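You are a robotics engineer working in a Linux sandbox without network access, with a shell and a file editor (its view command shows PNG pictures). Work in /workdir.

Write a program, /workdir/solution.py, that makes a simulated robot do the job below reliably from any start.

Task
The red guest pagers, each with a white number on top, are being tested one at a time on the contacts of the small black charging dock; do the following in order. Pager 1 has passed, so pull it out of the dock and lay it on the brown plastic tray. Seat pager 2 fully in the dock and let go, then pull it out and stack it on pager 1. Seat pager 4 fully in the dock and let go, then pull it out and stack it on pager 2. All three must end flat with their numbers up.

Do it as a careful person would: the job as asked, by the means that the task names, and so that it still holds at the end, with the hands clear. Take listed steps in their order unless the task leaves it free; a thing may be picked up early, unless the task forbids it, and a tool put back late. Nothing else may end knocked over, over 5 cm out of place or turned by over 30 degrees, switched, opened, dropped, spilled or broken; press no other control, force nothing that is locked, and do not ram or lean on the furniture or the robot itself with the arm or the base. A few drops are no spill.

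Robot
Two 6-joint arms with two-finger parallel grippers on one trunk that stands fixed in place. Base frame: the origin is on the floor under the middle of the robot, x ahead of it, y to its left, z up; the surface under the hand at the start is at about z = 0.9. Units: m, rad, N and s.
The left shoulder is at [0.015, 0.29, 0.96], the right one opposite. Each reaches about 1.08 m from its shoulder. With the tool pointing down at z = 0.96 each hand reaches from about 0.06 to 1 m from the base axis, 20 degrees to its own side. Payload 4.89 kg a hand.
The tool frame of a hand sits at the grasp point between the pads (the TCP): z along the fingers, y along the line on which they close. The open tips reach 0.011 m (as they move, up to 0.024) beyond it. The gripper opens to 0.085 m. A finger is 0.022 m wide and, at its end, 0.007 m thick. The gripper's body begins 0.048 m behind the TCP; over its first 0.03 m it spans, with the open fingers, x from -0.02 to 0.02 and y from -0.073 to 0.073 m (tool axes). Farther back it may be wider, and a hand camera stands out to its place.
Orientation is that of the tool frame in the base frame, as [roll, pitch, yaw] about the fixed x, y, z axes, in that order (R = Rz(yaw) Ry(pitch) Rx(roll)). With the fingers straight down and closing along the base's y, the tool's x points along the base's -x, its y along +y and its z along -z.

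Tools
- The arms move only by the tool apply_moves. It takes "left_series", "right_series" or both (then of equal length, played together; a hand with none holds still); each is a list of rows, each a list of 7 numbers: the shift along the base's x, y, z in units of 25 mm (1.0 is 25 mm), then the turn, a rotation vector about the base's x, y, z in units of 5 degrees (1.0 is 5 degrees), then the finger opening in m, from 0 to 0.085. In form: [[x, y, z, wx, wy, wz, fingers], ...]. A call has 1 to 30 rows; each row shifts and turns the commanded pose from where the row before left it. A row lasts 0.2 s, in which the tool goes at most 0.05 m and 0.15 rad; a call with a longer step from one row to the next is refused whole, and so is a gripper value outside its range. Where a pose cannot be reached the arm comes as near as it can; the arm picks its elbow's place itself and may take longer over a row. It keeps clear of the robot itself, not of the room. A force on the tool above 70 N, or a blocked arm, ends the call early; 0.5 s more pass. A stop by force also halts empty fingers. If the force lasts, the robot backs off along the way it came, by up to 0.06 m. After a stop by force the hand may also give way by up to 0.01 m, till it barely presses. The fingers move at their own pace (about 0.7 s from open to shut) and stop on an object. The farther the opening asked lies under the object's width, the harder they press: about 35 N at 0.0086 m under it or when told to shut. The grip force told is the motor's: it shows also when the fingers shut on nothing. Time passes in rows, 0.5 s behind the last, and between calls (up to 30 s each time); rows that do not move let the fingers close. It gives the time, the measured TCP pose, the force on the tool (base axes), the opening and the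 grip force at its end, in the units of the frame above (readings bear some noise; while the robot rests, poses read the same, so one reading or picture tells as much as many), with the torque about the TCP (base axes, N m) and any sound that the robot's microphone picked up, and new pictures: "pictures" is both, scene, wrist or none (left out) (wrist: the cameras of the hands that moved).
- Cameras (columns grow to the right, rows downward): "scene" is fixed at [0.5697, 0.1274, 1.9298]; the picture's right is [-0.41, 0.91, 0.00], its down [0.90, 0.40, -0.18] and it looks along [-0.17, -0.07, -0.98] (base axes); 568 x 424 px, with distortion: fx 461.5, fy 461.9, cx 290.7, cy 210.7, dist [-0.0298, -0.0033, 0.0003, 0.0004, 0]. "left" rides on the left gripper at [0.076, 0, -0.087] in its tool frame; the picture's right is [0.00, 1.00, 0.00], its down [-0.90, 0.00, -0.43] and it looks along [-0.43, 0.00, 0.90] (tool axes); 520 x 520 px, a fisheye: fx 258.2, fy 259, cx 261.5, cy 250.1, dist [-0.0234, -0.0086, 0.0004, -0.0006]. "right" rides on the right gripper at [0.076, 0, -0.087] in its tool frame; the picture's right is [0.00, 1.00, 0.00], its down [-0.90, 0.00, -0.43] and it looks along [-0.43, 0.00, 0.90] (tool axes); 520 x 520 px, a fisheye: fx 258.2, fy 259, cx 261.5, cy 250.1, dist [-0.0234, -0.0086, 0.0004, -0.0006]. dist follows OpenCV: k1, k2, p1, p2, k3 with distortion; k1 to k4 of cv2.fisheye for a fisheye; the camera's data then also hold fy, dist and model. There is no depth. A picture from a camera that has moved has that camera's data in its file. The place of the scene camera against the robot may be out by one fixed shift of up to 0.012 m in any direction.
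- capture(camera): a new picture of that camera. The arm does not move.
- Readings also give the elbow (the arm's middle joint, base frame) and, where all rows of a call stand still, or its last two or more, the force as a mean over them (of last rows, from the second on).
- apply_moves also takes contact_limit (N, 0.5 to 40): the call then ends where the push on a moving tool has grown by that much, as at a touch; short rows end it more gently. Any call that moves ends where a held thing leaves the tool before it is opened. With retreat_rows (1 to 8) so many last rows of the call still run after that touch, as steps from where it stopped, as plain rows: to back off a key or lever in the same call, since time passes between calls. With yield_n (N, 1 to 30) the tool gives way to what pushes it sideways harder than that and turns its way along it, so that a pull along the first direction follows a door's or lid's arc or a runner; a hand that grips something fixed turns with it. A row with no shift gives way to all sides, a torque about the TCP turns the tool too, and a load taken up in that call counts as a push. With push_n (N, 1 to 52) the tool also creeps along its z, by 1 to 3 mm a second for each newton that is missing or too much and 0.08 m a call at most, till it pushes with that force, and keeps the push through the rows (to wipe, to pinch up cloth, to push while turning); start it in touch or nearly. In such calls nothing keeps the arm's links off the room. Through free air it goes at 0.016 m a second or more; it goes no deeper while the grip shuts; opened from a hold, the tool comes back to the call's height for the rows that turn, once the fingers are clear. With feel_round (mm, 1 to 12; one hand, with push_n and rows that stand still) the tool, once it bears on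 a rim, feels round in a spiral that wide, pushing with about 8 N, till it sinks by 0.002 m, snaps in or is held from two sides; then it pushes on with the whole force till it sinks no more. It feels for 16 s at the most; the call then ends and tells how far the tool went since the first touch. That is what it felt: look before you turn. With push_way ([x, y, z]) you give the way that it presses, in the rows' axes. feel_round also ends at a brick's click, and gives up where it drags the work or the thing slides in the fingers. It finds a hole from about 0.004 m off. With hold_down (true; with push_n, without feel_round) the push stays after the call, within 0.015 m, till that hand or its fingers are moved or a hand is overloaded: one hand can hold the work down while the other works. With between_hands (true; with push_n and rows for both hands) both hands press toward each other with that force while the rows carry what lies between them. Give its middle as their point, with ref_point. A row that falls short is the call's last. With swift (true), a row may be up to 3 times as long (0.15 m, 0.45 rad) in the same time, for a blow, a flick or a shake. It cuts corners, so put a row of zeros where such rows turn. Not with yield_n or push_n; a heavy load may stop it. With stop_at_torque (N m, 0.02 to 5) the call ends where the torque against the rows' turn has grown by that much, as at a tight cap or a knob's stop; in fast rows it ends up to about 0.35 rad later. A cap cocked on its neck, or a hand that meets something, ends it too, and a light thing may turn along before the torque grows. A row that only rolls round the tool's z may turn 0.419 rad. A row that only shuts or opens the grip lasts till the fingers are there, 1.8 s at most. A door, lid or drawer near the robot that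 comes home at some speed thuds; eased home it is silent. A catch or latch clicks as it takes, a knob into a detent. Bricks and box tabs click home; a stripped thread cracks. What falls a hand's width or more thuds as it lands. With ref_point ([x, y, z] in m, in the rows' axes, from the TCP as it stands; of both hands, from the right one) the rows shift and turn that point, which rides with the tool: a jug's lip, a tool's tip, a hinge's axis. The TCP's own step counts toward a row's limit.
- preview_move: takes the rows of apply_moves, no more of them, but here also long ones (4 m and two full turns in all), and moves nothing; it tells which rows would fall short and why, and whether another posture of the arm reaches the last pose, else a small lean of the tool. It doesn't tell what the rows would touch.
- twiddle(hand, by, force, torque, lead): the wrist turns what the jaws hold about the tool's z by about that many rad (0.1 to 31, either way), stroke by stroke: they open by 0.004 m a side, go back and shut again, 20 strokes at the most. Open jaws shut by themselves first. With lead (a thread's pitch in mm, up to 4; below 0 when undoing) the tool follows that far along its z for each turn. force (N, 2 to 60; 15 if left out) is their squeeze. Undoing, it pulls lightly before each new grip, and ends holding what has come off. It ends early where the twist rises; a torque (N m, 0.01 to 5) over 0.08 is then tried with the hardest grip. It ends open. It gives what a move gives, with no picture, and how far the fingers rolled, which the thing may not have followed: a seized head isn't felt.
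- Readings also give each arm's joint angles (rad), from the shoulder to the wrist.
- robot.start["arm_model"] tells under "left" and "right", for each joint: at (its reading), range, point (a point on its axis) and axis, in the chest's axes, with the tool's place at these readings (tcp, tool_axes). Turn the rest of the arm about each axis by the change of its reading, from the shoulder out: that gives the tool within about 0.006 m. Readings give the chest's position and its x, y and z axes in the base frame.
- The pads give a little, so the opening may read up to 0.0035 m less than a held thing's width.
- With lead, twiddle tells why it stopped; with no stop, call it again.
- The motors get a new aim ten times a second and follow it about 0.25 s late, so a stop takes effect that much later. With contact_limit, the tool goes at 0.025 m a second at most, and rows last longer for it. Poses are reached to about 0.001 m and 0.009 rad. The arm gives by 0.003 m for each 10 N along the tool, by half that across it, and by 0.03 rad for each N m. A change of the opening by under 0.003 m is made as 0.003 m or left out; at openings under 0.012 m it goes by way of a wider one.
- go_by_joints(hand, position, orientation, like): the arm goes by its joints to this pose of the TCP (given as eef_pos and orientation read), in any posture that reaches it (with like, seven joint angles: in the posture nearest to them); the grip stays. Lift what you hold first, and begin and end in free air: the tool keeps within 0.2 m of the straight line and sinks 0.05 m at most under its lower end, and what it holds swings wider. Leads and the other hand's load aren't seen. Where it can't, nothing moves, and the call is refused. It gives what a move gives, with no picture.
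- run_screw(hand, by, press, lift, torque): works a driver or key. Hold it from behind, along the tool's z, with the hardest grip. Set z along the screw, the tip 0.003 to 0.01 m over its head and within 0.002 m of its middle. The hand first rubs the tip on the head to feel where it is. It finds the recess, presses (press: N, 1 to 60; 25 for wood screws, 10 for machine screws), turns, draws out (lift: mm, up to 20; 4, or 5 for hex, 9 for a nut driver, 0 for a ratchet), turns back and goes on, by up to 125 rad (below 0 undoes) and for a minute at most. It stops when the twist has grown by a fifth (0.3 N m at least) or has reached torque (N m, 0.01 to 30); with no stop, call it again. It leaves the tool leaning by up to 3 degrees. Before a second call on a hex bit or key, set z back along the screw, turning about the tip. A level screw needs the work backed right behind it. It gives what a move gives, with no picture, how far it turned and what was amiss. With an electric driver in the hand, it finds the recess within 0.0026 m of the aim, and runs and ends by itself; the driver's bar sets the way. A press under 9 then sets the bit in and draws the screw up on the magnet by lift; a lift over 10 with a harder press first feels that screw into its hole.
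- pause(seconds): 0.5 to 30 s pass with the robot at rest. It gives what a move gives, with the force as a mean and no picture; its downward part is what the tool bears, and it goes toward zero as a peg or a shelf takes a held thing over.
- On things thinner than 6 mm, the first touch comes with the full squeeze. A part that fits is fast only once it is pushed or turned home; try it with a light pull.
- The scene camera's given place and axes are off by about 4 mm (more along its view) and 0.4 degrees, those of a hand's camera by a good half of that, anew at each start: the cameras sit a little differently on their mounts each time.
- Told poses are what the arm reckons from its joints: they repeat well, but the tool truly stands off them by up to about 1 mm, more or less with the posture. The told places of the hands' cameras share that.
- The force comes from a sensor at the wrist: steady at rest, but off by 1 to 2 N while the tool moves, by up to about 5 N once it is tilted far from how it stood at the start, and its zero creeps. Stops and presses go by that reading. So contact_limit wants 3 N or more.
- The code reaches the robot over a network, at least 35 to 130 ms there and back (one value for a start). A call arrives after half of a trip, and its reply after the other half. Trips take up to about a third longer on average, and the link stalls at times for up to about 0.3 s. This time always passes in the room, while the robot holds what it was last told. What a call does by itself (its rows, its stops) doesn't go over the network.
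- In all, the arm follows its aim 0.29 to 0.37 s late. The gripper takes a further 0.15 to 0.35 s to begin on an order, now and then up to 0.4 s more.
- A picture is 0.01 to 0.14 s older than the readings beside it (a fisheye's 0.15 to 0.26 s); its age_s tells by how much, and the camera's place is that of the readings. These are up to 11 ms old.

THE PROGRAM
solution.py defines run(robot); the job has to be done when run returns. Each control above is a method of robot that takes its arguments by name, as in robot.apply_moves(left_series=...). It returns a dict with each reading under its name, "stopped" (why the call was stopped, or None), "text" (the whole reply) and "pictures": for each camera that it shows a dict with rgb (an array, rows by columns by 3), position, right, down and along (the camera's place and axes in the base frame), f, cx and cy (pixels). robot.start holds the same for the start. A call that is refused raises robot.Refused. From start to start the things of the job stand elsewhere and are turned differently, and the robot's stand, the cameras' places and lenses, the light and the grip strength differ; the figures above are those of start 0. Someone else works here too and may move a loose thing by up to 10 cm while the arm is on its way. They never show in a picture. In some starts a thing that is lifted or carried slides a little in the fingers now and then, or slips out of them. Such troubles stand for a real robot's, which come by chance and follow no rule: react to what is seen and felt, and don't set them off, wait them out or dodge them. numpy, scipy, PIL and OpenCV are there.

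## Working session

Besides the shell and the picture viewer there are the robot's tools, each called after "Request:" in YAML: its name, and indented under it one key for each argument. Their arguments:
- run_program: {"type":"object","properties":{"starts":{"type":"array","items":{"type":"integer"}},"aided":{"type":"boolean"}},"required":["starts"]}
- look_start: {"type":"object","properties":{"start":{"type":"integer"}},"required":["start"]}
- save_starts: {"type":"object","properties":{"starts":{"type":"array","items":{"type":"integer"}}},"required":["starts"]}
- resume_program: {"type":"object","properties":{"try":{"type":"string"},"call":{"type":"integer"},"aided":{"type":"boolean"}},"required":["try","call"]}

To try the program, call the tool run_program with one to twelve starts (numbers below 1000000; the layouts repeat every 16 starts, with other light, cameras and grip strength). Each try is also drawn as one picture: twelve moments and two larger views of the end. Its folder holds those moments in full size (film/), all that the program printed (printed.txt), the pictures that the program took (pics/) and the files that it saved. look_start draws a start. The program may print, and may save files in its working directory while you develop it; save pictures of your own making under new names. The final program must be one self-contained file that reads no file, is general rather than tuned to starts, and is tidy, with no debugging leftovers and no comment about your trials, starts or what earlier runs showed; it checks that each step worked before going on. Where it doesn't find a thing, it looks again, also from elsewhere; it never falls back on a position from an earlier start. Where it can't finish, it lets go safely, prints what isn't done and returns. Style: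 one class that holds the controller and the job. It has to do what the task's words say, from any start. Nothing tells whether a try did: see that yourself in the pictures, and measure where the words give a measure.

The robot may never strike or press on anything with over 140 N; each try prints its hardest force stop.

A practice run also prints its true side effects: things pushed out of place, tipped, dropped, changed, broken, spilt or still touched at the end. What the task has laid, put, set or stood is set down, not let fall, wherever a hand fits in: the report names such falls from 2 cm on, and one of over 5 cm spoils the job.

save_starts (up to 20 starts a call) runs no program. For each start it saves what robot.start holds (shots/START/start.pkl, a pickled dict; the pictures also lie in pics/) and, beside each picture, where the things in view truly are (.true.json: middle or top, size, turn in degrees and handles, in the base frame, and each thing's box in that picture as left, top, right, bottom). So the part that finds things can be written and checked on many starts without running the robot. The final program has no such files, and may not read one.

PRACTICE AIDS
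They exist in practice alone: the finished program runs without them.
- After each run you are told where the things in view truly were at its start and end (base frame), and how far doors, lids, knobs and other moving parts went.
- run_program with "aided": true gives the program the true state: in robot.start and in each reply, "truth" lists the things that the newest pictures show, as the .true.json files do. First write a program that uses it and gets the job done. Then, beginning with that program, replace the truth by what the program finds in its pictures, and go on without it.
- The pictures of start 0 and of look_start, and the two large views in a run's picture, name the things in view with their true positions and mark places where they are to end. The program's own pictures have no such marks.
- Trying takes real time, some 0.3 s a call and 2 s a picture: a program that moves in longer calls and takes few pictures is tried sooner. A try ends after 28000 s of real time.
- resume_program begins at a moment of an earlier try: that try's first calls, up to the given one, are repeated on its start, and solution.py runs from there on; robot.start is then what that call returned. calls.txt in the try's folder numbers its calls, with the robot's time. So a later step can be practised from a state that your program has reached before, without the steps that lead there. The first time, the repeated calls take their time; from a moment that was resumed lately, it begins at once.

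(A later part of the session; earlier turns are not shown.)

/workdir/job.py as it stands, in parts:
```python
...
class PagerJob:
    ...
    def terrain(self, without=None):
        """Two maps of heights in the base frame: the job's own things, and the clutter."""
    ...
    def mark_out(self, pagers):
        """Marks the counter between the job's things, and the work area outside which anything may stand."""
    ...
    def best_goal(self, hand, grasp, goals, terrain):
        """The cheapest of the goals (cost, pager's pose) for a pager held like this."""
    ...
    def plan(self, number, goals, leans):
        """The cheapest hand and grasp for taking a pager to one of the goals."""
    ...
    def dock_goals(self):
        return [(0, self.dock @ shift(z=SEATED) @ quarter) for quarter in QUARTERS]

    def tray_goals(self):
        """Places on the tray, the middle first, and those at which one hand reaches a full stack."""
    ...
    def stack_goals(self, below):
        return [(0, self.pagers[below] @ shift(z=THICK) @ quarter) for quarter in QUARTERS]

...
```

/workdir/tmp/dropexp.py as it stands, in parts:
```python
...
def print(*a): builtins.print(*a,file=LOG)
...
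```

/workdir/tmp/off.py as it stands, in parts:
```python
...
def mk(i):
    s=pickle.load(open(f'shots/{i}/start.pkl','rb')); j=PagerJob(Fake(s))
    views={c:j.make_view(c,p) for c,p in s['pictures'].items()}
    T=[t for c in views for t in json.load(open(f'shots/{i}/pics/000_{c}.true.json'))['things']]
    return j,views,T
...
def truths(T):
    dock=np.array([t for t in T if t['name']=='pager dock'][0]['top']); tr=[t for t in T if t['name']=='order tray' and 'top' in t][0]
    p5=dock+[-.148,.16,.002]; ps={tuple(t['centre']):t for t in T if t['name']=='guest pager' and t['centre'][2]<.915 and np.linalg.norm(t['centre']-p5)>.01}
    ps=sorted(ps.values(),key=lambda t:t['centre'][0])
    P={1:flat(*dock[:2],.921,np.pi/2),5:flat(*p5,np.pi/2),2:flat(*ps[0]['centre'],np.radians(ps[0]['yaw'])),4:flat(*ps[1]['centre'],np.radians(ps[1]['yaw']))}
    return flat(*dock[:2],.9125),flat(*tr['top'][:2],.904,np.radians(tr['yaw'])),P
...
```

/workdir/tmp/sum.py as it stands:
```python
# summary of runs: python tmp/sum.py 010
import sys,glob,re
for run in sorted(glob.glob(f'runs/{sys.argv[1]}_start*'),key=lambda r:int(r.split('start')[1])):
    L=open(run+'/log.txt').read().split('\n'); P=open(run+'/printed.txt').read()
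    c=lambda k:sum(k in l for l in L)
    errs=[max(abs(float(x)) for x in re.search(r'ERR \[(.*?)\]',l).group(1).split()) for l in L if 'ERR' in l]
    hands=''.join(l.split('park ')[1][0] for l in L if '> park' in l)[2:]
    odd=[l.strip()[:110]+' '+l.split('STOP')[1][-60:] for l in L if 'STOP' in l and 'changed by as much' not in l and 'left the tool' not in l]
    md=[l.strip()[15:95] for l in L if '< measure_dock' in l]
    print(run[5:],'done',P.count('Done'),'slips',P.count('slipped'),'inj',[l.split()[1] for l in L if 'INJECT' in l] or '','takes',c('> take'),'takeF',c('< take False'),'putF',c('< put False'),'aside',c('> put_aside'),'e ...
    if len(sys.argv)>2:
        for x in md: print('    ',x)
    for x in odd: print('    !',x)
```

Request:
run_program:
  starts: [72,79,51,57,32,39,44,46]
  aided: true

```text
start 72: the program ran to its end; ended at 481 s after 280 calls; force stops 0; side effects: none; picture: runs/015_start72/film.png
truly, at the start (base frame, m): guest pager middle [0.768, 0.01, 0.921], turned 90.0 degrees; order tray top [0.487, 0.391, 0.903], turned -171.0 degrees; guest pager middle [0.505, 0.089, 0.912], turned 49.0 degrees; pager dock top [0.768, 0.01, 0.91], turned -90.0 degrees; guest pager middle [0.574, -0.094, 0.912], turned 55.0 degrees; order tray middle [0.487, 0.391, 0.907], turned -171.0 degrees; teaspoon middle [0.398, -0.17, 0.907], turned 90.0 degrees; reader clear key middle [0.502, -0.253, 0.936], slid to -0.0 (shut 0.0, open 0.004); checker switch middle [0.761, 0.29, 1.025], turned to -26.0 degrees (shut -26.0, open 26.0); guest pager middle [0.62, 0.17, 0.912], turned 90.0 degrees; reader seven key middle [0.528, -0.253, 0.936], slid to -0.0 (shut 0.0, open 0.004); reader four key middle [0.554, -0.253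, 0.936], slid to -0.0 (shut 0.0, open 0.004); reader zero key middle [0.502, -0.28, 0.936], slid to -0.0 (shut 0.0, open 0.004); reader eight key middle [0.528, -0.28, 0.936], slid to -0.0 (shut 0.0, open 0.004); reader one key middle [0.58, -0.253, 0.936], slid to -0.0 (shut 0.0, open 0.004); reader five key middle [0.554, -0.28, 0.936], slid to -0.0 (shut 0.0, open 0.004)
truly, at the end (base frame, m): guest pager middle [0.465, 0.392, 0.916], turned 98.0 degrees; order tray top [0.487, 0.391, 0.903], turned -171.0 degrees; guest pager middle [0.465, 0.392, 0.94], turned 8.0 degrees; pager dock top [0.768, 0.01, 0.91], turned -90.0 degrees; guest pager middle [0.466, 0.393, 0.964], turned 8.0 degrees; bain marie heat dial middle [0.513, 0.58, 0.95], turned to 270.0 degrees (shut 270.0, open 0.0); paper napkin middle [0.398, 0.598, 0.9], its own corners [[0.498, 0.55, 0.9], [0.498, 0.55, 0.901], [0.298, 0.55, 0.9], [0.298, 0.55, 0.9]], 51% lying open; juice key middle [0.612, -0.538, 1.024], slid to -0.0 (shut 0.0, open 0.004); soda key middle [0.612, -0.58, 1.024], slid to -0.0 (shut 0.0, open 0.004); clear key middle [0.612, -0.622, 1.024], slid to -0.0 (shut 0.0, open 0.004); cash key middle [0.612, -0.664, 1.024], slid to -0.0 (shut 0.0, open 0.004); pan lid middle [0.687, 0.617, 1.13], turned -90.0 degrees
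truly, parts that move: reader clear key slides from 0 (shut) to 4 (open) mm: -0 at the start, -0 to -0 on the way, -0 at the end; checker switch turns from -26 (shut) to 26 (open) degrees: -26 at the start, -26 to -26 on the way, -26 at the end; reader seven key slides from 0 (shut) to 4 (open) mm: -0 at the start, -0 to -0 on the way, -0 at the end; reader four key slides from 0 (shut) to 4 (open) mm: -0 at the start, -0 to -0 on the way, -0 at the end; reader zero key slides from 0 (shut) to 4 (open) mm: -0 at the start, -0 to -0 on the way, -0 at the end; reader eight key slides from 0 (shut) to 4 (open) mm: -0 at the start, -0 to -0 on the way, -0 at the end; reader one key slides from 0 (shut) to 4 (open) mm: -0 at the start, -0 to -0 on the way, -0 at the end; reader five key slides from 0 (shut) to 4 (open) mm: -0 at the start, -0 to -0 on the way, -0 at the end
Pager 1 slipped out of the fingers.
Pager 1 slipped out of the fingers.
Done: lay pager 1 on the tray.
Done: seat pager 2 in the dock.
Done: stack pager 2 on pager 1.
Done: seat pager 4 in the dock.
Pager 4 slipped out of the fingers.
Pager 4 slipped out of the fingers.
Pager 4 slipped out of the fingers.
Pager 4 slipped out of the fingers.
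Done: stack pager 4 on pager 2.
time 481.2 calls 280 pics 91

start 79: the program ran to its end; ended at 435 s after 240 calls; force stops 0; side effects: none; picture: runs/015_start79/film.png
truly, at the start (base frame, m): guest pager middle [0.768, 0.01, 0.921], turned 90.0 degrees; order tray top [0.446, 0.385, 0.903], turned -174.0 degrees; guest pager middle [0.499, 0.058, 0.912], turned 172.0 degrees; pager dock top [0.768, 0.01, 0.91], turned -90.0 degrees; guest pager middle [0.523, -0.149, 0.912], turned 138.0 degrees; checker switch middle [0.761, 0.29, 1.025], turned to -26.0 degrees (shut -26.0, open 26.0); reader four key middle [0.554, -0.253, 0.936], slid to -0.0 (shut 0.0, open 0.004); reader seven key middle [0.528, -0.253, 0.936], slid to -0.0 (shut 0.0, open 0.004); reader one key middle [0.58, -0.253, 0.936], slid to -0.0 (shut 0.0, open 0.004); reader clear key middle [0.502, -0.253, 0.936], slid to -0.0 (shut 0.0, open 0.004); reader five key middle [0.554, -0.28, 0.936], slid to -0.0 (shut 0.0, open 0.004); reader eight key middle [0.528, -0.28, 0.936], slid to -0.0 (shut 0.0, open 0.004); reader two key middle [0.58, -0.28, 0.936], slid to -0.0 (shut 0.0, open 0.004); reader zero key middle [0.502, -0.28, 0.936], slid to -0.0 (shut 0.0, open 0.004); guest pager middle [0.62, 0.17, 0.912], turned 90.0 degrees; card reader middle [0.58, -0.28, 0.916], turned -90.0 degrees
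truly, at the end (base frame, m): guest pager middle [0.383, 0.383, 0.916], turned 97.0 degrees; order tray top [0.446, 0.385, 0.903], turned -174.0 degrees; guest pager middle [0.383, 0.382, 0.94], turned -174.0 degrees; pager dock top [0.768, 0.01, 0.91], turned -90.0 degrees; guest pager middle [0.383, 0.382, 0.964], turned 6.0 degrees; bain marie heat dial middle [0.514, 0.58, 0.95], turned to 270.0 degrees (shut 270.0, open 0.0); paper napkin middle [0.398, 0.598, 0.9], its own corners [[0.498, 0.55, 0.9], [0.498, 0.55, 0.901], [0.298, 0.55, 0.9], [0.298, 0.55, 0.9]], 51% lying open; juice key middle [0.612, -0.538, 1.024], slid to -0.0 (shut 0.0, open 0.004); soda key middle [0.612, -0.58, 1.024], slid to -0.0 (shut 0.0, open 0.004); clear key middle [0.612, -0.622, 1.024], slid to -0.0 (shut 0.0, open 0.004); cash key middle [0.612, -0.664, 1.024], slid to -0.0 (shut 0.0, open 0.004); pan lid middle [0.687, 0.617, 1.13], turned -90.0 degrees
truly, parts that move: checker switch turns from -26 (shut) to 26 (open) degrees: -26 at the start, -26 to -26 on the way, -26 at the end; reader four key slides from 0 (shut) to 4 (open) mm: -0 at the start, -0 to -0 on the way, -0 at the end; reader seven key slides from 0 (shut) to 4 (open) mm: -0 at the start, -0 to -0 on the way, -0 at the end; reader one key slides from 0 (shut) to 4 (open) mm: -0 at the start, -0 to -0 on the way, -0 at the end; reader clear key slides from 0 (shut) to 4 (open) mm: -0 at the start, -0 to -0 on the way, -0 at the end; reader five key slides from 0 (shut) to 4 (open) mm: -0 at the start, -0 to -0 on the way, -0 at the end; reader eight key slides from 0 (shut) to 4 (open) mm: -0 at the start, -0 to -0 on the way, -0 at the end; reader two key slides from 0 (shut) to 4 (open) mm: -0 at the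 start, -0 to -0 on the way, -0 at the end
Done: lay pager 1 on the tray.
Done: seat pager 2 in the dock.
Done: stack pager 2 on pager 1.
Done: seat pager 4 in the dock.
Pager 4 slipped out of the fingers.
Pager 4 slipped out of the fingers.
Done: stack pager 4 on pager 2.
time 434.6 calls 240 pics 78

start 51: the program ran to its end; ended at 337 s after 197 calls; force stops 0; side effects: none; picture: runs/015_start51/film.png
truly, at the start (base frame, m): guest pager middle [0.718, 0.01, 0.921], turned 90.0 degrees; order tray top [0.474, 0.374, 0.903], turned -1.0 degrees; guest pager middle [0.332, 0.068, 0.912], turned 161.0 degrees; pager dock top [0.718, 0.01, 0.91], turned -90.0 degrees; guest pager middle [0.463, -0.032, 0.912], turned -127.0 degrees; order tray middle [0.474, 0.374, 0.907], turned -1.0 degrees; checker switch middle [0.711, 0.29, 1.025], turned to -26.0 degrees (shut -26.0, open 26.0); guest pager middle [0.57, 0.17, 0.912], turned 90.0 degrees; reader clear key middle [0.452, -0.253, 0.936], slid to -0.0 (shut 0.0, open 0.004); reader seven key middle [0.478, -0.253, 0.936], slid to -0.0 (shut 0.0, open 0.004); reader four key middle [0.504, -0.253, 0.936], slid to -0.0 (shut 0.0, open 0.004); reader one key middle [0.53, -0.253, 0.936], slid to -0.0 (shut 0.0, open 0.004); reader zero key middle [0.452, -0.28, 0.936], slid to -0.0 (shut 0.0, open 0.004); reader eight key middle [0.478, -0.28, 0.936], slid to -0.0 (shut 0.0, open 0.004); bain marie heat dial middle [0.463, 0.58, 0.95], turned to 270.0 degrees (shut 270.0, open 0.0); reader five key middle [0.504, -0.28, 0.936], slid to -0.0 (shut 0.0, open 0.004)
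truly, at the end (base frame, m): guest pager middle [0.455, 0.357, 0.916], turned -2.0 degrees; order tray top [0.474, 0.374, 0.903], turned -1.0 degrees; guest pager middle [0.456, 0.358, 0.94], turned -92.0 degrees; pager dock top [0.718, 0.01, 0.91], turned -90.0 degrees; guest pager middle [0.455, 0.36, 0.964], turned -2.0 degrees; juice key middle [0.562, -0.538, 1.024], slid to -0.0 (shut 0.0, open 0.004); soda key middle [0.562, -0.58, 1.024], slid to -0.0 (shut 0.0, open 0.004); clear key middle [0.562, -0.622, 1.024], slid to -0.0 (shut 0.0, open 0.004); bain marie heat dial middle [0.463, 0.58, 0.95], turned to 270.0 degrees (shut 270.0, open 0.0); pan lid middle [0.637, 0.617, 1.13], turned -90.0 degrees; cash key middle [0.562, -0.664, 1.024], slid to -0.0 (shut 0.0, open 0.004); paper napkin middle [0.348, 0.598, 0.9], its own corners [[0.448, 0.55, 0.9], [0.448, 0.55, 0.901], [0.248, 0.55, 0.9], [0.248, 0.55, 0.9]], 51% lying open; burger key middle [0.61, -0.538, 1.024], slid to -0.0 (shut 0.0, open 0.004); hot dog key middle [0.61, -0.58, 1.024], slid to -0.0 (shut 0.0, open 0.004); ayran key middle [0.61, -0.622, 1.024], slid to -0.0 (shut 0.0, open 0.004); food pan middle [0.637, 0.617, 1.063], turned -90.0 degrees
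truly, parts that move: checker switch turns from -26 (shut) to 26 (open) degrees: -26 at the start, -26 to -26 on the way, -26 at the end; reader clear key slides from 0 (shut) to 4 (open) mm: -0 at the start, -0 to -0 on the way, -0 at the end; reader seven key slides from 0 (shut) to 4 (open) mm: -0 at the start, -0 to -0 on the way, -0 at the end; reader four key slides from 0 (shut) to 4 (open) mm: -0 at the start, -0 to -0 on the way, -0 at the end; reader one key slides from 0 (shut) to 4 (open) mm: -0 at the start, -0 to -0 on the way, -0 at the end; reader zero key slides from 0 (shut) to 4 (open) mm: -0 at the start, -0 to -0 on the way, -0 at the end; reader eight key slides from 0 (shut) to 4 (open) mm: -0 at the start, -0 to -0 on the way, -0 at the end; bain marie heat dial turns from 270 (shut) to 0 (open) degrees: 270 at the start, 270 to 270 on the way, 270 at the end
Done: lay pager 1 on the tray.
Done: seat pager 2 in the dock.
Pager 2 slipped out of the fingers.
Done: stack pager 2 on pager 1.
Done: seat pager 4 in the dock.
Pager 4 slipped out of the fingers.
Pager 4 slipped out of the fingers.
Done: stack pager 4 on pager 2.
time 336.5 calls 197 pics 64

start 57: the program ran to its end; ended at 349 s after 198 calls; force stops 0; side effects: none; picture: runs/015_start57/film.png
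truly, at the start (base frame, m): guest pager middle [0.818, -0.04, 0.921], turned 90.0 degrees; order tray top [0.538, 0.331, 0.903], turned -7.0 degrees; guest pager middle [0.465, -0.075, 0.912], turned 1.0 degrees; pager dock top [0.818, -0.04, 0.91], turned -90.0 degrees; guest pager middle [0.609, -0.183, 0.912], turned 22.0 degrees; reader clear key middle [0.552, -0.303, 0.936], slid to -0.0 (shut 0.0, open 0.004); reader seven key middle [0.578, -0.303, 0.936], slid to -0.0 (shut 0.0, open 0.004); reader four key middle [0.604, -0.303, 0.936], slid to -0.0 (shut 0.0, open 0.004); reader zero key middle [0.552, -0.33, 0.936], slid to -0.0 (shut 0.0, open 0.004); teaspoon middle [0.448, -0.22, 0.907], turned 90.0 degrees; reader eight key middle [0.578, -0.33, 0.936], slid to -0.0 (shut 0.0, open 0.004); reader one key middle [0.63, -0.303, 0.936], slid to -0.0 (shut 0.0, open 0.004); reader five key middle [0.604, -0.33, 0.936], slid to -0.0 (shut 0.0, open 0.004); reader ok key middle [0.552, -0.357, 0.936], slid to -0.0 (shut 0.0, open 0.004); reader two key middle [0.63, -0.33, 0.936], slid to -0.0 (shut 0.0, open 0.004); reader nine key middle [0.578, -0.357, 0.936], slid to -0.0 (shut 0.0, open 0.004)
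truly, at the end (base frame, m): guest pager middle [0.498, 0.311, 0.916], turned -98.0 degrees; order tray top [0.538, 0.331, 0.903], turned -7.0 degrees; guest pager middle [0.498, 0.318, 0.94], turned -101.0 degrees; pager dock top [0.818, -0.04, 0.91], turned -90.0 degrees; guest pager middle [0.498, 0.319, 0.964], turned 79.0 degrees; paper napkin middle [0.448, 0.548, 0.9], its own corners [[0.548, 0.5, 0.9], [0.548, 0.5, 0.901], [0.348, 0.5, 0.9], [0.348, 0.5, 0.9]], 51% lying open; bain marie heat dial middle [0.564, 0.53, 0.95], turned to 270.0 degrees (shut 270.0, open 0.0)
truly, parts that move: reader clear key slides from 0 (shut) to 4 (open) mm: -0 at the start, -0 to -0 on the way, -0 at the end; reader seven key slides from 0 (shut) to 4 (open) mm: -0 at the start, -0 to -0 on the way, -0 at the end; reader four key slides from 0 (shut) to 4 (open) mm: -0 at the start, -0 to -0 on the way, -0 at the end; reader zero key slides from 0 (shut) to 4 (open) mm: -0 at the start, -0 to -0 on the way, -0 at the end; reader eight key slides from 0 (shut) to 4 (open) mm: -0 at the start, -0 to -0 on the way, -0 at the end; reader one key slides from 0 (shut) to 4 (open) mm: -0 at the start, -0 to -0 on the way, -0 at the end; reader five key slides from 0 (shut) to 4 (open) mm: -0 at the start, -0 to -0 on the way, -0 at the end; reader ok key slides from 0 (shut) to 4 (open) mm: -0 at the start, -0 to -0 on the way, -0 at the end
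Pager 1 slipped out of the fingers.
Done: lay pager 1 on the tray.
Pager 2 slipped out of the fingers.
Pager 2 slipped out of the fingers.
Done: seat pager 2 in the dock.
Done: stack pager 2 on pager 1.
Pager 4 slipped out of the fingers.
Pager 4 slipped out of the fingers.
Done: seat pager 4 in the dock.
Pager 4 slipped out of the fingers.
Pager 4 slipped out of the fingers.
Done: stack pager 4 on pager 2.
time 348.6 calls 198 pics 61

start 32: the program ran to its end; ended at 421 s after 244 calls; force stops 0; side effects: none; picture: runs/015_start32/film.png
truly, at the start (base frame, m): guest pager middle [0.768, -0.04, 0.921], turned 90.0 degrees; order tray top [0.408, 0.272, 0.903], turned -101.0 degrees; guest pager middle [0.415, -0.052, 0.912], turned -128.0 degrees; pager dock top [0.768, -0.04, 0.91], turned -90.0 degrees; guest pager middle [0.597, -0.151, 0.912], turned 99.0 degrees; reader four key middle [0.554, -0.303, 0.936], slid to -0.0 (shut 0.0, open 0.004); reader seven key middle [0.528, -0.303, 0.936], slid to -0.0 (shut 0.0, open 0.004); reader five key middle [0.554, -0.33, 0.936], slid to -0.0 (shut 0.0, open 0.004); reader one key middle [0.58, -0.303, 0.936], slid to -0.0 (shut 0.0, open 0.004); reader eight key middle [0.528, -0.33, 0.936], slid to -0.0 (shut 0.0, open 0.004); reader clear key middle [0.502, -0.303, 0.936], slid to -0.0 (shut 0.0, open 0.004); reader two key middle [0.58, -0.33, 0.936], slid to -0.0 (shut 0.0, open 0.004); reader zero key middle [0.502, -0.33, 0.936], slid to -0.0 (shut 0.0, open 0.004); reader six key middle [0.554, -0.357, 0.936], slid to -0.0 (shut 0.0, open 0.004); reader nine key middle [0.528, -0.357, 0.936], slid to -0.0 (shut 0.0, open 0.004); reader three key middle [0.58, -0.357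, 0.936], slid to -0.0 (shut 0.0, open 0.004)
truly, at the end (base frame, m): guest pager middle [0.404, 0.275, 0.916], turned 78.0 degrees; order tray top [0.408, 0.272, 0.903], turned -101.0 degrees; guest pager middle [0.404, 0.275, 0.94], turned -102.0 degrees; pager dock top [0.768, -0.04, 0.91], turned -90.0 degrees; guest pager middle [0.404, 0.274, 0.964], turned 78.0 degrees; bain marie heat dial middle [0.513, 0.53, 0.95], turned to 270.0 degrees (shut 270.0, open 0.0); paper napkin middle [0.398, 0.548, 0.9], its own corners [[0.498, 0.5, 0.9], [0.498, 0.5, 0.901], [0.298, 0.5, 0.9], [0.298, 0.5, 0.9]], 51% lying open; juice key middle [0.612, -0.588, 1.024], slid to -0.0 (shut 0.0, open 0.004); soda key middle [0.612, -0.63, 1.024], slid to -0.0 (shut 0.0, open 0.004); pan lid middle [0.687, 0.567, 1.13], turned -90.0 degrees; clear key middle [0.612, -0.672, 1.024], slid to -0.0 (shut 0.0, open 0.004); cash key middle [0.612, -0.714, 1.024], slid to -0.0 (shut 0.0, open 0.004)
truly, parts that move: reader four key slides from 0 (shut) to 4 (open) mm: -0 at the start, -0 to -0 on the way, -0 at the end; reader seven key slides from 0 (shut) to 4 (open) mm: -0 at the start, -0 to -0 on the way, -0 at the end; reader five key slides from 0 (shut) to 4 (open) mm: -0 at the start, -0 to -0 on the way, -0 at the end; reader one key slides from 0 (shut) to 4 (open) mm: -0 at the start, -0 to -0 on the way, -0 at the end; reader eight key slides from 0 (shut) to 4 (open) mm: -0 at the start, -0 to -0 on the way, -0 at the end; reader clear key slides from 0 (shut) to 4 (open) mm: -0 at the start, -0 to -0 on the way, -0 at the end; reader two key slides from 0 (shut) to 4 (open) mm: -0 at the start, -0 to -0 on the way, -0 at the end; reader zero key slides from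 0 (shut) to 4 (open) mm: -0 at the start, -0 to -0 on the way, -0 at the end
Done: lay pager 1 on the tray.
Done: seat pager 2 in the dock.
Done: stack pager 2 on pager 1.
Done: seat pager 4 in the dock.
Pager 4 slipped out of the fingers.
Pager 4 slipped out of the fingers.
Done: stack pager 4 on pager 2.
time 421.1 calls 244 pics 83

start 39: the program ran to its end; ended at 332 s after 202 calls; force stops 0; side effects: none; picture: runs/015_start39/film.png
truly, at the start (base frame, m): guest pager middle [0.768, -0.04, 0.921], turned 90.0 degrees; order tray top [0.422, 0.217, 0.903], turned -59.0 degrees; guest pager middle [0.484, -0.072, 0.912], turned -80.0 degrees; pager dock top [0.768, -0.04, 0.91], turned -90.0 degrees; guest pager middle [0.585, -0.133, 0.912], turned -11.0 degrees; checker switch middle [0.761, 0.24, 1.025], turned to -26.0 degrees (shut -26.0, open 26.0); guest pager middle [0.62, 0.12, 0.912], turned 90.0 degrees; reader clear key middle [0.502, -0.303, 0.936], slid to -0.0 (shut 0.0, open 0.004); reader seven key middle [0.528, -0.303, 0.936], slid to -0.0 (shut 0.0, open 0.004); order tray middle [0.422, 0.217, 0.907], turned -59.0 degrees; reader four key middle [0.554, -0.303, 0.936], slid to -0.0 (shut 0.0, open 0.004); reader zero key middle [0.502, -0.33, 0.936], slid to -0.0 (shut 0.0, open 0.004); reader eight key middle [0.528, -0.33, 0.936], slid to -0.0 (shut 0.0, open 0.004); reader one key middle [0.58, -0.303, 0.936], slid to -0.0 (shut 0.0, open 0.004); reader five key middle [0.554, -0.33, 0.936], slid to -0.0 (shut 0.0, open 0.004); reader ok key middle [0.502, -0.357, 0.936], slid to -0.0 (shut 0.0, open 0.004)
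truly, at the end (base frame, m): guest pager middle [0.418, 0.22, 0.916], turned 32.0 degrees; order tray top [0.422, 0.217, 0.903], turned -59.0 degrees; guest pager middle [0.416, 0.221, 0.94], turned -149.0 degrees; pager dock top [0.768, -0.04, 0.91], turned -90.0 degrees; guest pager middle [0.413, 0.221, 0.964], turned -149.0 degrees; bain marie heat dial middle [0.514, 0.53, 0.95], turned to 270.0 degrees (shut 270.0, open 0.0); paper napkin middle [0.398, 0.548, 0.9], its own corners [[0.498, 0.5, 0.9], [0.498, 0.5, 0.901], [0.298, 0.5, 0.9], [0.298, 0.5, 0.9]], 51% lying open; juice key middle [0.612, -0.588, 1.024], slid to -0.0 (shut 0.0, open 0.004); soda key middle [0.612, -0.63, 1.024], slid to -0.0 (shut 0.0, open 0.004); pan lid middle [0.687, 0.567, 1.13], turned -90.0 degrees; clear key middle [0.612, -0.672, 1.024], slid to -0.0 (shut 0.0, open 0.004); cash key middle [0.612, -0.714, 1.024], slid to -0.0 (shut 0.0, open 0.004)
truly, parts that move: checker switch turns from -26 (shut) to 26 (open) degrees: -26 at the start, -26 to -26 on the way, -26 at the end; reader clear key slides from 0 (shut) to 4 (open) mm: -0 at the start, -0 to -0 on the way, -0 at the end; reader seven key slides from 0 (shut) to 4 (open) mm: -0 at the start, -0 to -0 on the way, -0 at the end; reader four key slides from 0 (shut) to 4 (open) mm: -0 at the start, -0 to -0 on the way, -0 at the end; reader zero key slides from 0 (shut) to 4 (open) mm: -0 at the start, -0 to -0 on the way, -0 at the end; reader eight key slides from 0 (shut) to 4 (open) mm: -0 at the start, -0 to -0 on the way, -0 at the end; reader one key slides from 0 (shut) to 4 (open) mm: -0 at the start, -0 to -0 on the way, -0 at the end; reader five key slides from 0 (shut) to 4 (open) mm: -0 at the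 start, -0 to -0 on the way, -0 at the end
Done: lay pager 1 on the tray.
Done: seat pager 2 in the dock.
Done: stack pager 2 on pager 1.
Pager 4 slipped out of the fingers.
Done: seat pager 4 in the dock.
Pager 4 slipped out of the fingers.
Pager 4 slipped out of the fingers.
Pager 4 slipped out of the fingers.
Done: stack pager 4 on pager 2.
time 331.6 calls 202 pics 64

start 44: the program ran to its end; ended at 534 s after 321 calls; force stops 0; side effects: none; picture: runs/015_start44/film.png
truly, at the start (base frame, m): guest pager middle [0.818, -0.04, 0.921], turned 90.0 degrees; order tray top [0.479, 0.203, 0.903], turned -118.0 degrees; guest pager middle [0.457, -0.026, 0.912], turned -88.0 degrees; pager dock top [0.818, -0.04, 0.91], turned -90.0 degrees; guest pager middle [0.636, -0.093, 0.912], turned -137.0 degrees; order tray middle [0.479, 0.203, 0.907], turned -118.0 degrees; guest pager middle [0.67, 0.12, 0.912], turned 90.0 degrees; teaspoon middle [0.448, -0.22, 0.907], turned 90.0 degrees; checker switch middle [0.811, 0.24, 1.025], turned to -26.0 degrees (shut -26.0, open 26.0); reader clear key middle [0.552, -0.303, 0.936], slid to -0.0 (shut 0.0, open 0.004); reader seven key middle [0.578, -0.303, 0.936], slid to -0.0 (shut 0.0, open 0.004); reader zero key middle [0.552, -0.33, 0.936], slid to -0.0 (shut 0.0, open 0.004); reader four key middle [0.604, -0.303, 0.936], slid to -0.0 (shut 0.0, open 0.004); reader eight key middle [0.578, -0.33, 0.936], slid to -0.0 (shut 0.0, open 0.004); reader ok key middle [0.552, -0.357, 0.936], slid to -0.0 (shut 0.0, open 0.004); reader one key middle [0.63, -0.303, 0.936], slid to -0.0 (shut 0.0, open 0.004)
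truly, at the end (base frame, m): guest pager middle [0.464, 0.212, 0.916], turned 62.0 degrees; order tray top [0.479, 0.203, 0.903], turned -118.0 degrees; guest pager middle [0.462, 0.213, 0.94], turned -119.0 degrees; pager dock top [0.818, -0.04, 0.91], turned -90.0 degrees; guest pager middle [0.462, 0.214, 0.964], turned 151.0 degrees; paper napkin middle [0.448, 0.548, 0.9], its own corners [[0.548, 0.5, 0.9], [0.548, 0.5, 0.901], [0.348, 0.5, 0.9], [0.348, 0.5, 0.9]], 51% lying open; bain marie heat dial middle [0.563, 0.53, 0.95], turned to 270.0 degrees (shut 270.0, open 0.0)
truly, parts that move: checker switch turns from -26 (shut) to 26 (open) degrees: -26 at the start, -26 to -26 on the way, -26 at the end; reader clear key slides from 0 (shut) to 4 (open) mm: -0 at the start, -0 to -0 on the way, -0 at the end; reader seven key slides from 0 (shut) to 4 (open) mm: -0 at the start, -0 to -0 on the way, -0 at the end; reader zero key slides from 0 (shut) to 4 (open) mm: -0 at the start, -0 to -0 on the way, -0 at the end; reader four key slides from 0 (shut) to 4 (open) mm: -0 at the start, -0 to -0 on the way, -0 at the end; reader eight key slides from 0 (shut) to 4 (open) mm: -0 at the start, -0 to -0 on the way, -0 at the end; reader ok key slides from 0 (shut) to 4 (open) mm: -0 at the start, -0 to -0 on the way, -0 at the end; reader one key slides from 0 (shut) to 4 (open) mm: -0 at the start, -0 to -0 on the way, -0 at the end
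Pager 1 slipped out of the fingers.
Pager 1 slipped out of the fingers.
Done: lay pager 1 on the tray.
Done: seat pager 2 in the dock.
Pager 2 slipped out of the fingers.
Pager 2 slipped out of the fingers.
Pager 2 slipped out of the fingers.
Done: stack pager 2 on pager 1.
Done: seat pager 4 in the dock.
Pager 4 slipped out of the fingers.
Pager 4 slipped out of the fingers.
Pager 4 slipped out of the fingers.
Done: stack pager 4 on pager 2.
time 534.5 calls 321 pics 104

start 46: the program ran to its end; ended at 503 s after 275 calls; force stops 0; side effects: none; picture: runs/015_start46/film.png
truly, at the start (base frame, m): guest pager middle [0.768, -0.04, 0.921], turned 90.0 degrees; order tray top [0.433, 0.203, 0.903], turned -65.0 degrees; guest pager middle [0.465, -0.043, 0.912], turned -50.0 degrees; pager dock top [0.768, -0.04, 0.91], turned -90.0 degrees; guest pager middle [0.519, -0.207, 0.912], turned -95.0 degrees; guest pager middle [0.62, 0.12, 0.912], turned 90.0 degrees; order tray middle [0.433, 0.203, 0.907], turned -65.0 degrees; checker switch middle [0.761, 0.24, 1.025], turned to -26.0 degrees (shut -26.0, open 26.0); reader clear key middle [0.502, -0.303, 0.936], slid to -0.0 (shut 0.0, open 0.004); reader seven key middle [0.528, -0.303, 0.936], slid to -0.0 (shut 0.0, open 0.004); reader zero key middle [0.502, -0.33, 0.936], slid to -0.0 (shut 0.0, open 0.004); reader eight key middle [0.528, -0.33, 0.936], slid to -0.0 (shut 0.0, open 0.004); reader four key middle [0.554, -0.303, 0.936], slid to -0.0 (shut 0.0, open 0.004); reader ok key middle [0.502, -0.357, 0.936], slid to -0.0 (shut 0.0, open 0.004); reader five key middle [0.554, -0.33, 0.936], slid to -0.0 (shut 0.0, open 0.004); reader nine key middle [0.528,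 -0.357, 0.936], slid to -0.0 (shut 0.0, open 0.004)
truly, at the end (base frame, m): guest pager middle [0.429, 0.21, 0.916], turned 115.0 degrees; order tray top [0.433, 0.203, 0.903], turned -65.0 degrees; guest pager middle [0.428, 0.213, 0.94], turned -65.0 degrees; pager dock top [0.768, -0.04, 0.91], turned -90.0 degrees; guest pager middle [0.428, 0.213, 0.964], turned 116.0 degrees; bain marie heat dial middle [0.514, 0.53, 0.95], turned to 270.0 degrees (shut 270.0, open 0.0); paper napkin middle [0.398, 0.548, 0.9], its own corners [[0.498, 0.5, 0.9], [0.498, 0.5, 0.901], [0.298, 0.5, 0.9], [0.298, 0.5, 0.9]], 51% lying open; juice key middle [0.612, -0.588, 1.024], slid to -0.0 (shut 0.0, open 0.004); soda key middle [0.612, -0.63, 1.024], slid to -0.0 (shut 0.0, open 0.004); pan lid middle [0.687, 0.567, 1.13], turned -90.0 degrees; clear key middle [0.612, -0.672, 1.024], slid to -0.0 (shut 0.0, open 0.004); cash key middle [0.612, -0.714, 1.024], slid to -0.0 (shut 0.0, open 0.004)
truly, parts that move: checker switch turns from -26 (shut) to 26 (open) degrees: -26 at the start, -26 to -26 on the way, -26 at the end; reader clear key slides from 0 (shut) to 4 (open) mm: -0 at the start, -0 to -0 on the way, -0 at the end; reader seven key slides from 0 (shut) to 4 (open) mm: -0 at the start, -0 to -0 on the way, -0 at the end; reader zero key slides from 0 (shut) to 4 (open) mm: -0 at the start, -0 to -0 on the way, -0 at the end; reader eight key slides from 0 (shut) to 4 (open) mm: -0 at the start, -0 to -0 on the way, -0 at the end; reader four key slides from 0 (shut) to 4 (open) mm: -0 at the start, -0 to -0 on the way, -0 at the end; reader ok key slides from 0 (shut) to 4 (open) mm: -0 at the start, -0 to -0 on the way, -0 at the end; reader five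 key slides from 0 (shut) to 4 (open) mm: -0 at the start, -0 to -0 on the way, -0 at the end
Done: lay pager 1 on the tray.
Pager 2 slipped out of the fingers.
Done: seat pager 2 in the dock.
Pager 2 slipped out of the fingers.
Done: stack pager 2 on pager 1.
Done: seat pager 4 in the dock.
Pager 4 slipped out of the fingers.
Pager 4 slipped out of the fingers.
Pager 4 slipped out of the fingers.
Pager 4 slipped out of the fingers.
Done: stack pager 4 on pager 2.
time 503.0 calls 275 pics 86
```

```bash
cd /workdir && python tmp/sum.py 015 && python - <<'EOF'
import cv2,glob,numpy as np
ims=[]
for r in sorted(glob.glob('runs/015_start*')):
    im=cv2.imread(r+'/film.png')[400:600,960:1280]
    im=cv2.resize(im,None,fx=1.25,fy=1.25)
    cv2.putText(im,r[9:],(100,20),0,0.6,(0,255,255),2); ims.append(im)
cv2.imwrite('tmp/m.png',np.vstack([np.hstack(ims[:4]),np.hstack(ims[4:])]))
EOF
```

```text
015_start32 done 5 slips 2 inj ['edge', 'edge'] takes 13 takeF 2 putF 2 aside 3 exF 1 cgF 1 seatF 0 travF 2 parks rlr maxerr 10.5 time 421.1 calls 244 pics 83
015_start39 done 5 slips 4 inj ['edge', 'edge'] takes 11 takeF 0 putF 3 aside 2 exF 2 cgF 0 seatF 0 travF 4 parks r maxerr 4.0 time 331.6 calls 202 pics 64
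015_start44 done 5 slips 8 inj ['edge', 'edge', 'edge'] takes 19 takeF 5 putF 3 aside 4 exF 2 cgF 1 seatF 0 travF 5 parks r maxerr 5.8 time 534.5 calls 321 pics 104
015_start46 done 5 slips 6 inj ['edge', 'edge', 'edge'] takes 15 takeF 1 putF 3 aside 4 exF 1 cgF 2 seatF 0 travF 5 parks rlr maxerr 6.8 time 503.0 calls 275 pics 86
015_start51 done 5 slips 3 inj ['edge', 'edge', 'edge'] takes 10 takeF 0 putF 3 aside 1 exF 0 cgF 0 seatF 0 travF 3 parks rl maxerr 8.6 time 336.5 calls 197 pics 64
015_start57 done 5 slips 7 inj ['edge', 'edge'] takes 12 takeF 1 putF 5 aside 0 exF 0 cgF 0 seatF 0 travF 6 parks rlr maxerr 1.4 time 348.6 calls 198 pics 61
015_start72 done 5 slips 6 inj ['edge', 'edge'] takes 16 takeF 1 putF 3 aside 3 exF 0 cgF 0 seatF 0 travF 6 parks rl maxerr 4.6 time 481.2 calls 280 pics 91
015_start79 done 5 slips 2 inj ['edge', 'edge'] takes 14 takeF 3 putF 2 aside 4 exF 1 cgF 3 seatF 0 travF 4 parks rl maxerr 3.7 time 434.6 calls 240 pics 78
```

View /workdir/tmp/m.png

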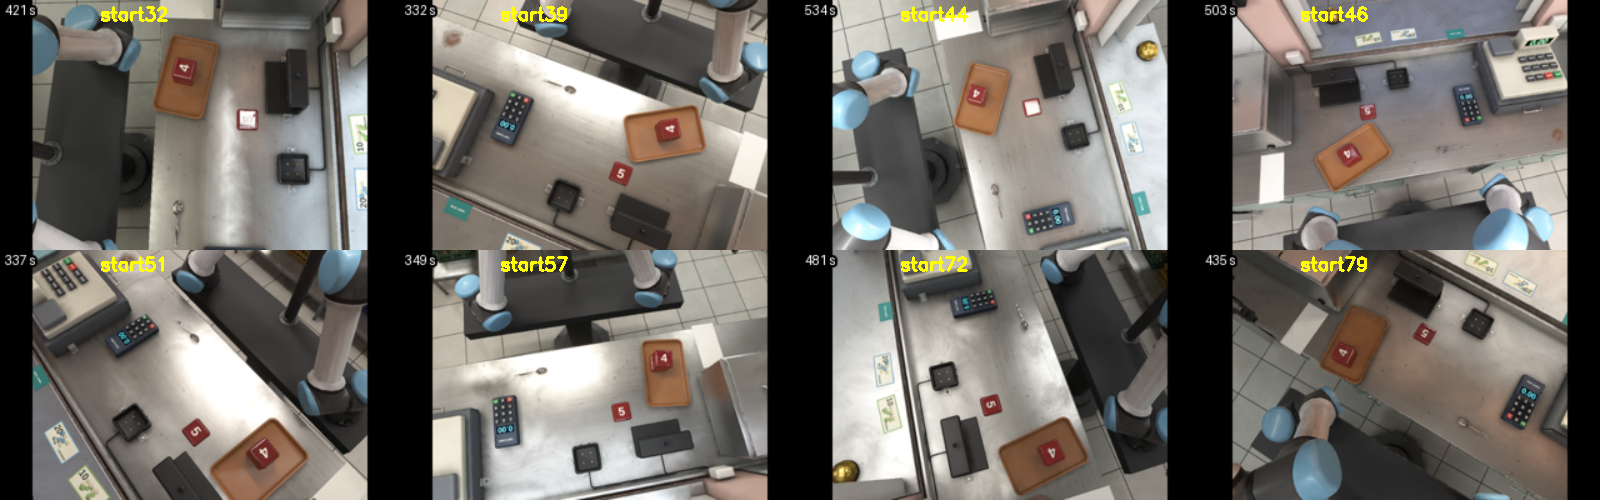

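```bash
cd /workdir && cat tmp/off.py | head -60 && cat tmp/ed.py && cat > tmp/t5.py <<'EOF'
from off import *
import sys
for i in range(16):
    j,views,T=mk(i); j.dock,j.tray,P=truths(T); j.pagers=dict(P); j.hand='right'; j.mark_out(list(P.values())); j.read_close=set(P)
    out=[]
    leans=(0,-5,5,-10,10)
    def go(n,goals):
        p=j.plan(n,goals,leans); j.hand=p.hand; j.held=n; c,g=j.best_goal(p.hand,p.grasp,goals,j.terrain()); j.held=None
        j.pagers[n]=g
        out.append('%s%.0f'%(p.hand[0],p.cost))
    go(1,j.tray_goals()); go(2,j.dock_goals()); go(2,j.stack_goals(1)); go(4,j.dock_goals()); go(4,j.stack_goals(2))
    print(i,(np.linalg.inv(j.tray)@j.pagers[1])[:2,3].round(3),out)
EOF
python tmp/t5.py; awk 'length>110' job.py | wc -l; awk 'length>100' job.py | wc -l; python -m pyflakes job.py 2>&1 | head
```

```text
import sys; sys.path.insert(0,'.'); sys.path.insert(0,'tmp')
import pickle, json, glob, time, numpy as np, cv2
import job as J
from job import *
class Fake:
    def __init__(s,start): s.start=start
def mk(i):
    s=pickle.load(open(f'shots/{i}/start.pkl','rb')); j=PagerJob(Fake(s))
    views={c:j.make_view(c,p) for c,p in s['pictures'].items()}
    T=[t for c in views for t in json.load(open(f'shots/{i}/pics/000_{c}.true.json'))['things']]
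    return j,views,T
def dview(j,d,holding=False):
    h=d['cam']
    if h!='scene':
        j.reading=dict(j.reading); j.reading[h+'_eef_pos']=d['pose'][0]; j.reading[h+'_orientation']=Rotation.from_matrix(d['pose'][1]).as_euler('xyz'); j.hand=h
    v=j.make_view(h,d['pic']); v.holding=holding; return v
def truths(T):
    dock=np.array([t for t in T if t['name']=='pager dock'][0]['top']); tr=[t for t in T if t['name']=='order tray' and 'top' in t][0]
    p5=dock+[-.148,.16,.002]; ps={tuple(t['centre']):t for t in T if t['name']=='guest pager' and t['centre'][2]<.915 and np.linalg.norm(t['centre']-p5)>.01}
    ps=sorted(ps.values(),key=lambda t:t['centre'][0])
    P={1:flat(*dock[:2],.921,np.pi/2),5:flat(*p5,np.pi/2),2:flat(*ps[0]['centre'],np.radians(ps[0]['yaw'])),4:flat(*ps[1]['centre'],np.radians(ps[1]['yaw']))}
    return flat(*dock[:2],.9125),flat(*tr['top'][:2],.904,np.radians(tr['yaw'])),P
def loadpic(run,call,cam):
    p=json.load(open(f'{run}/pics/{call:03d}_{cam}.json')); p['rgb']=cv2.imread(f'{run}/pics/{call:03d}_{cam}.png')[...,::-1].copy(); return p
def loadrun(run):
    run=run if '/' in run else 'runs/'+run
    m=pickle.load(open(f'{run}/meta.pkl','rb')); s=dict(m['start']); s['pictures']={c:loadpic(run,0,c) for c in ('left','right','scene')}
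    j=PagerJob(Fake(s)); j.gain=m['gain']; j.views_of_voxel=m['seen']; j.views_through_voxel=m['through']; j.counter=np.ones(GRID.shape[:2],bool)
    M={d['call']:d for d in m['views']}
    ids=[int(f.split('/')[-1].split('_')[0]) for f in glob.glob(f'{run}/pics/*.png')]; ids=sorted(i for i in ids if i)
    for d,i in zip(m['views'],ids): d['id']=i
    def view(call,state=True):
        d=M[call]
        if state: j.mount_error=dict(d['mount']) if 'mount' in d else {h:d['sight'][h]*np.array([-.43,0,.9]) for h in HANDS}; j.pagers=dict(d['pagers']); j.dock=d['dock']; j.tray=d['tray']; j.hand=d['hand']; j.held=d['held']; j.grasp=d['grasp']
        if d['tool'] is not None: j.reading=dict(j.reading); j.reading[d['cam']+'_eef_pos']=d['tool'][:3,3]; j.reading[d['cam']+'_orientation']=Rotation.from_matrix(d['tool'][:3,:3]).as_euler('xyz')
        v=j.make_view(d['cam'],loadpic(run,d['id'],d['cam'])); v.tool=d['tool']; v.holding=d['holding']; return v
    return j,M,view
def draw(j,v,items,scale=2,crop=None):
    im=cv2.resize(np.uint8(np.clip(v.rgb,0,255))[...,::-1],None,fx=scale,fy=scale,interpolation=cv2.INTER_CUBIC).copy()
    for shape,pose,col in items:
        for p in j.outline(v,shape,pose)[1]: cv2.circle(im,tuple(np.int32((p+.5)*scale-.5)),1,col,-1)
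    return im
class Ed:
    def __init__(s,f): s.f=f; s.s=open(f).read()
    def rep(s,a,b,n=1):
        assert s.s.count(a)==n,(s.s.count(a),a)
        s.s=s.s.replace(a,b)
    def fn(s,name,text):
        a=s.s.index(f"    def {name}(")
        import re
        m=re.compile(r"\n\n(    (def |@|# ----)|\ndef )").search(s.s,a)
        s.s=s.s[:a]+text.strip('\n')+s.s[m.start():]
    def save(s): open(s.f,'w').write(s.s)
0 [0. 0.] ['r2', 'r3', 'r2', 'l6', 'r6']
1 [-0.  0.] ['r3', 'r2', 'r3', 'l7', 'r7']
2 [0. 0.] ['r2', 'r3', 'r2', 'l17', 'r6']
3 [-0.06  0.  ] ['r5', 'r2', 'r4', 'r3', 'l6']
4 [0. 0.] ['r2', 'r3', 'r2', 'r3', 'r2']
5 [ 0. -0.] ['r2', 'r2', 'r2', 'r3', 'r2']
6 [0. 0.] ['r3', 'r3', 'r3', 'l6', 'r7']
7 [0. 0.] ['r3', 'r2', 'r3', 'r2', 'r3']
8 [0.06  0.015] ['r7', 'r3', 'r4', 'r3', 'l6']
9 [-0.06  -0.015] ['r6', 'r2', 'r2', 'l11', 'r7']
10 [ 0. -0.] ['r2', 'r2', 'r2', 'l8', 'r6']
11 [-0.  0.] ['r2', 'r3', 'r2', 'r2', 'r2']
12 [ 0. -0.] ['r2', 'r2', 'r2', 'r3', 'r2']
13 [0. 0.] ['r2', 'r2', 'r2', 'r3', 'r2']
14 [-0.  0.] ['r2', 'r3', 'r2', 'l6', 'r6']
15 [0.06 0.  ] ['r5', 'r2', 'r3', 'l7', 'l2']
8
62
python3.13: No module named pyflakes
```

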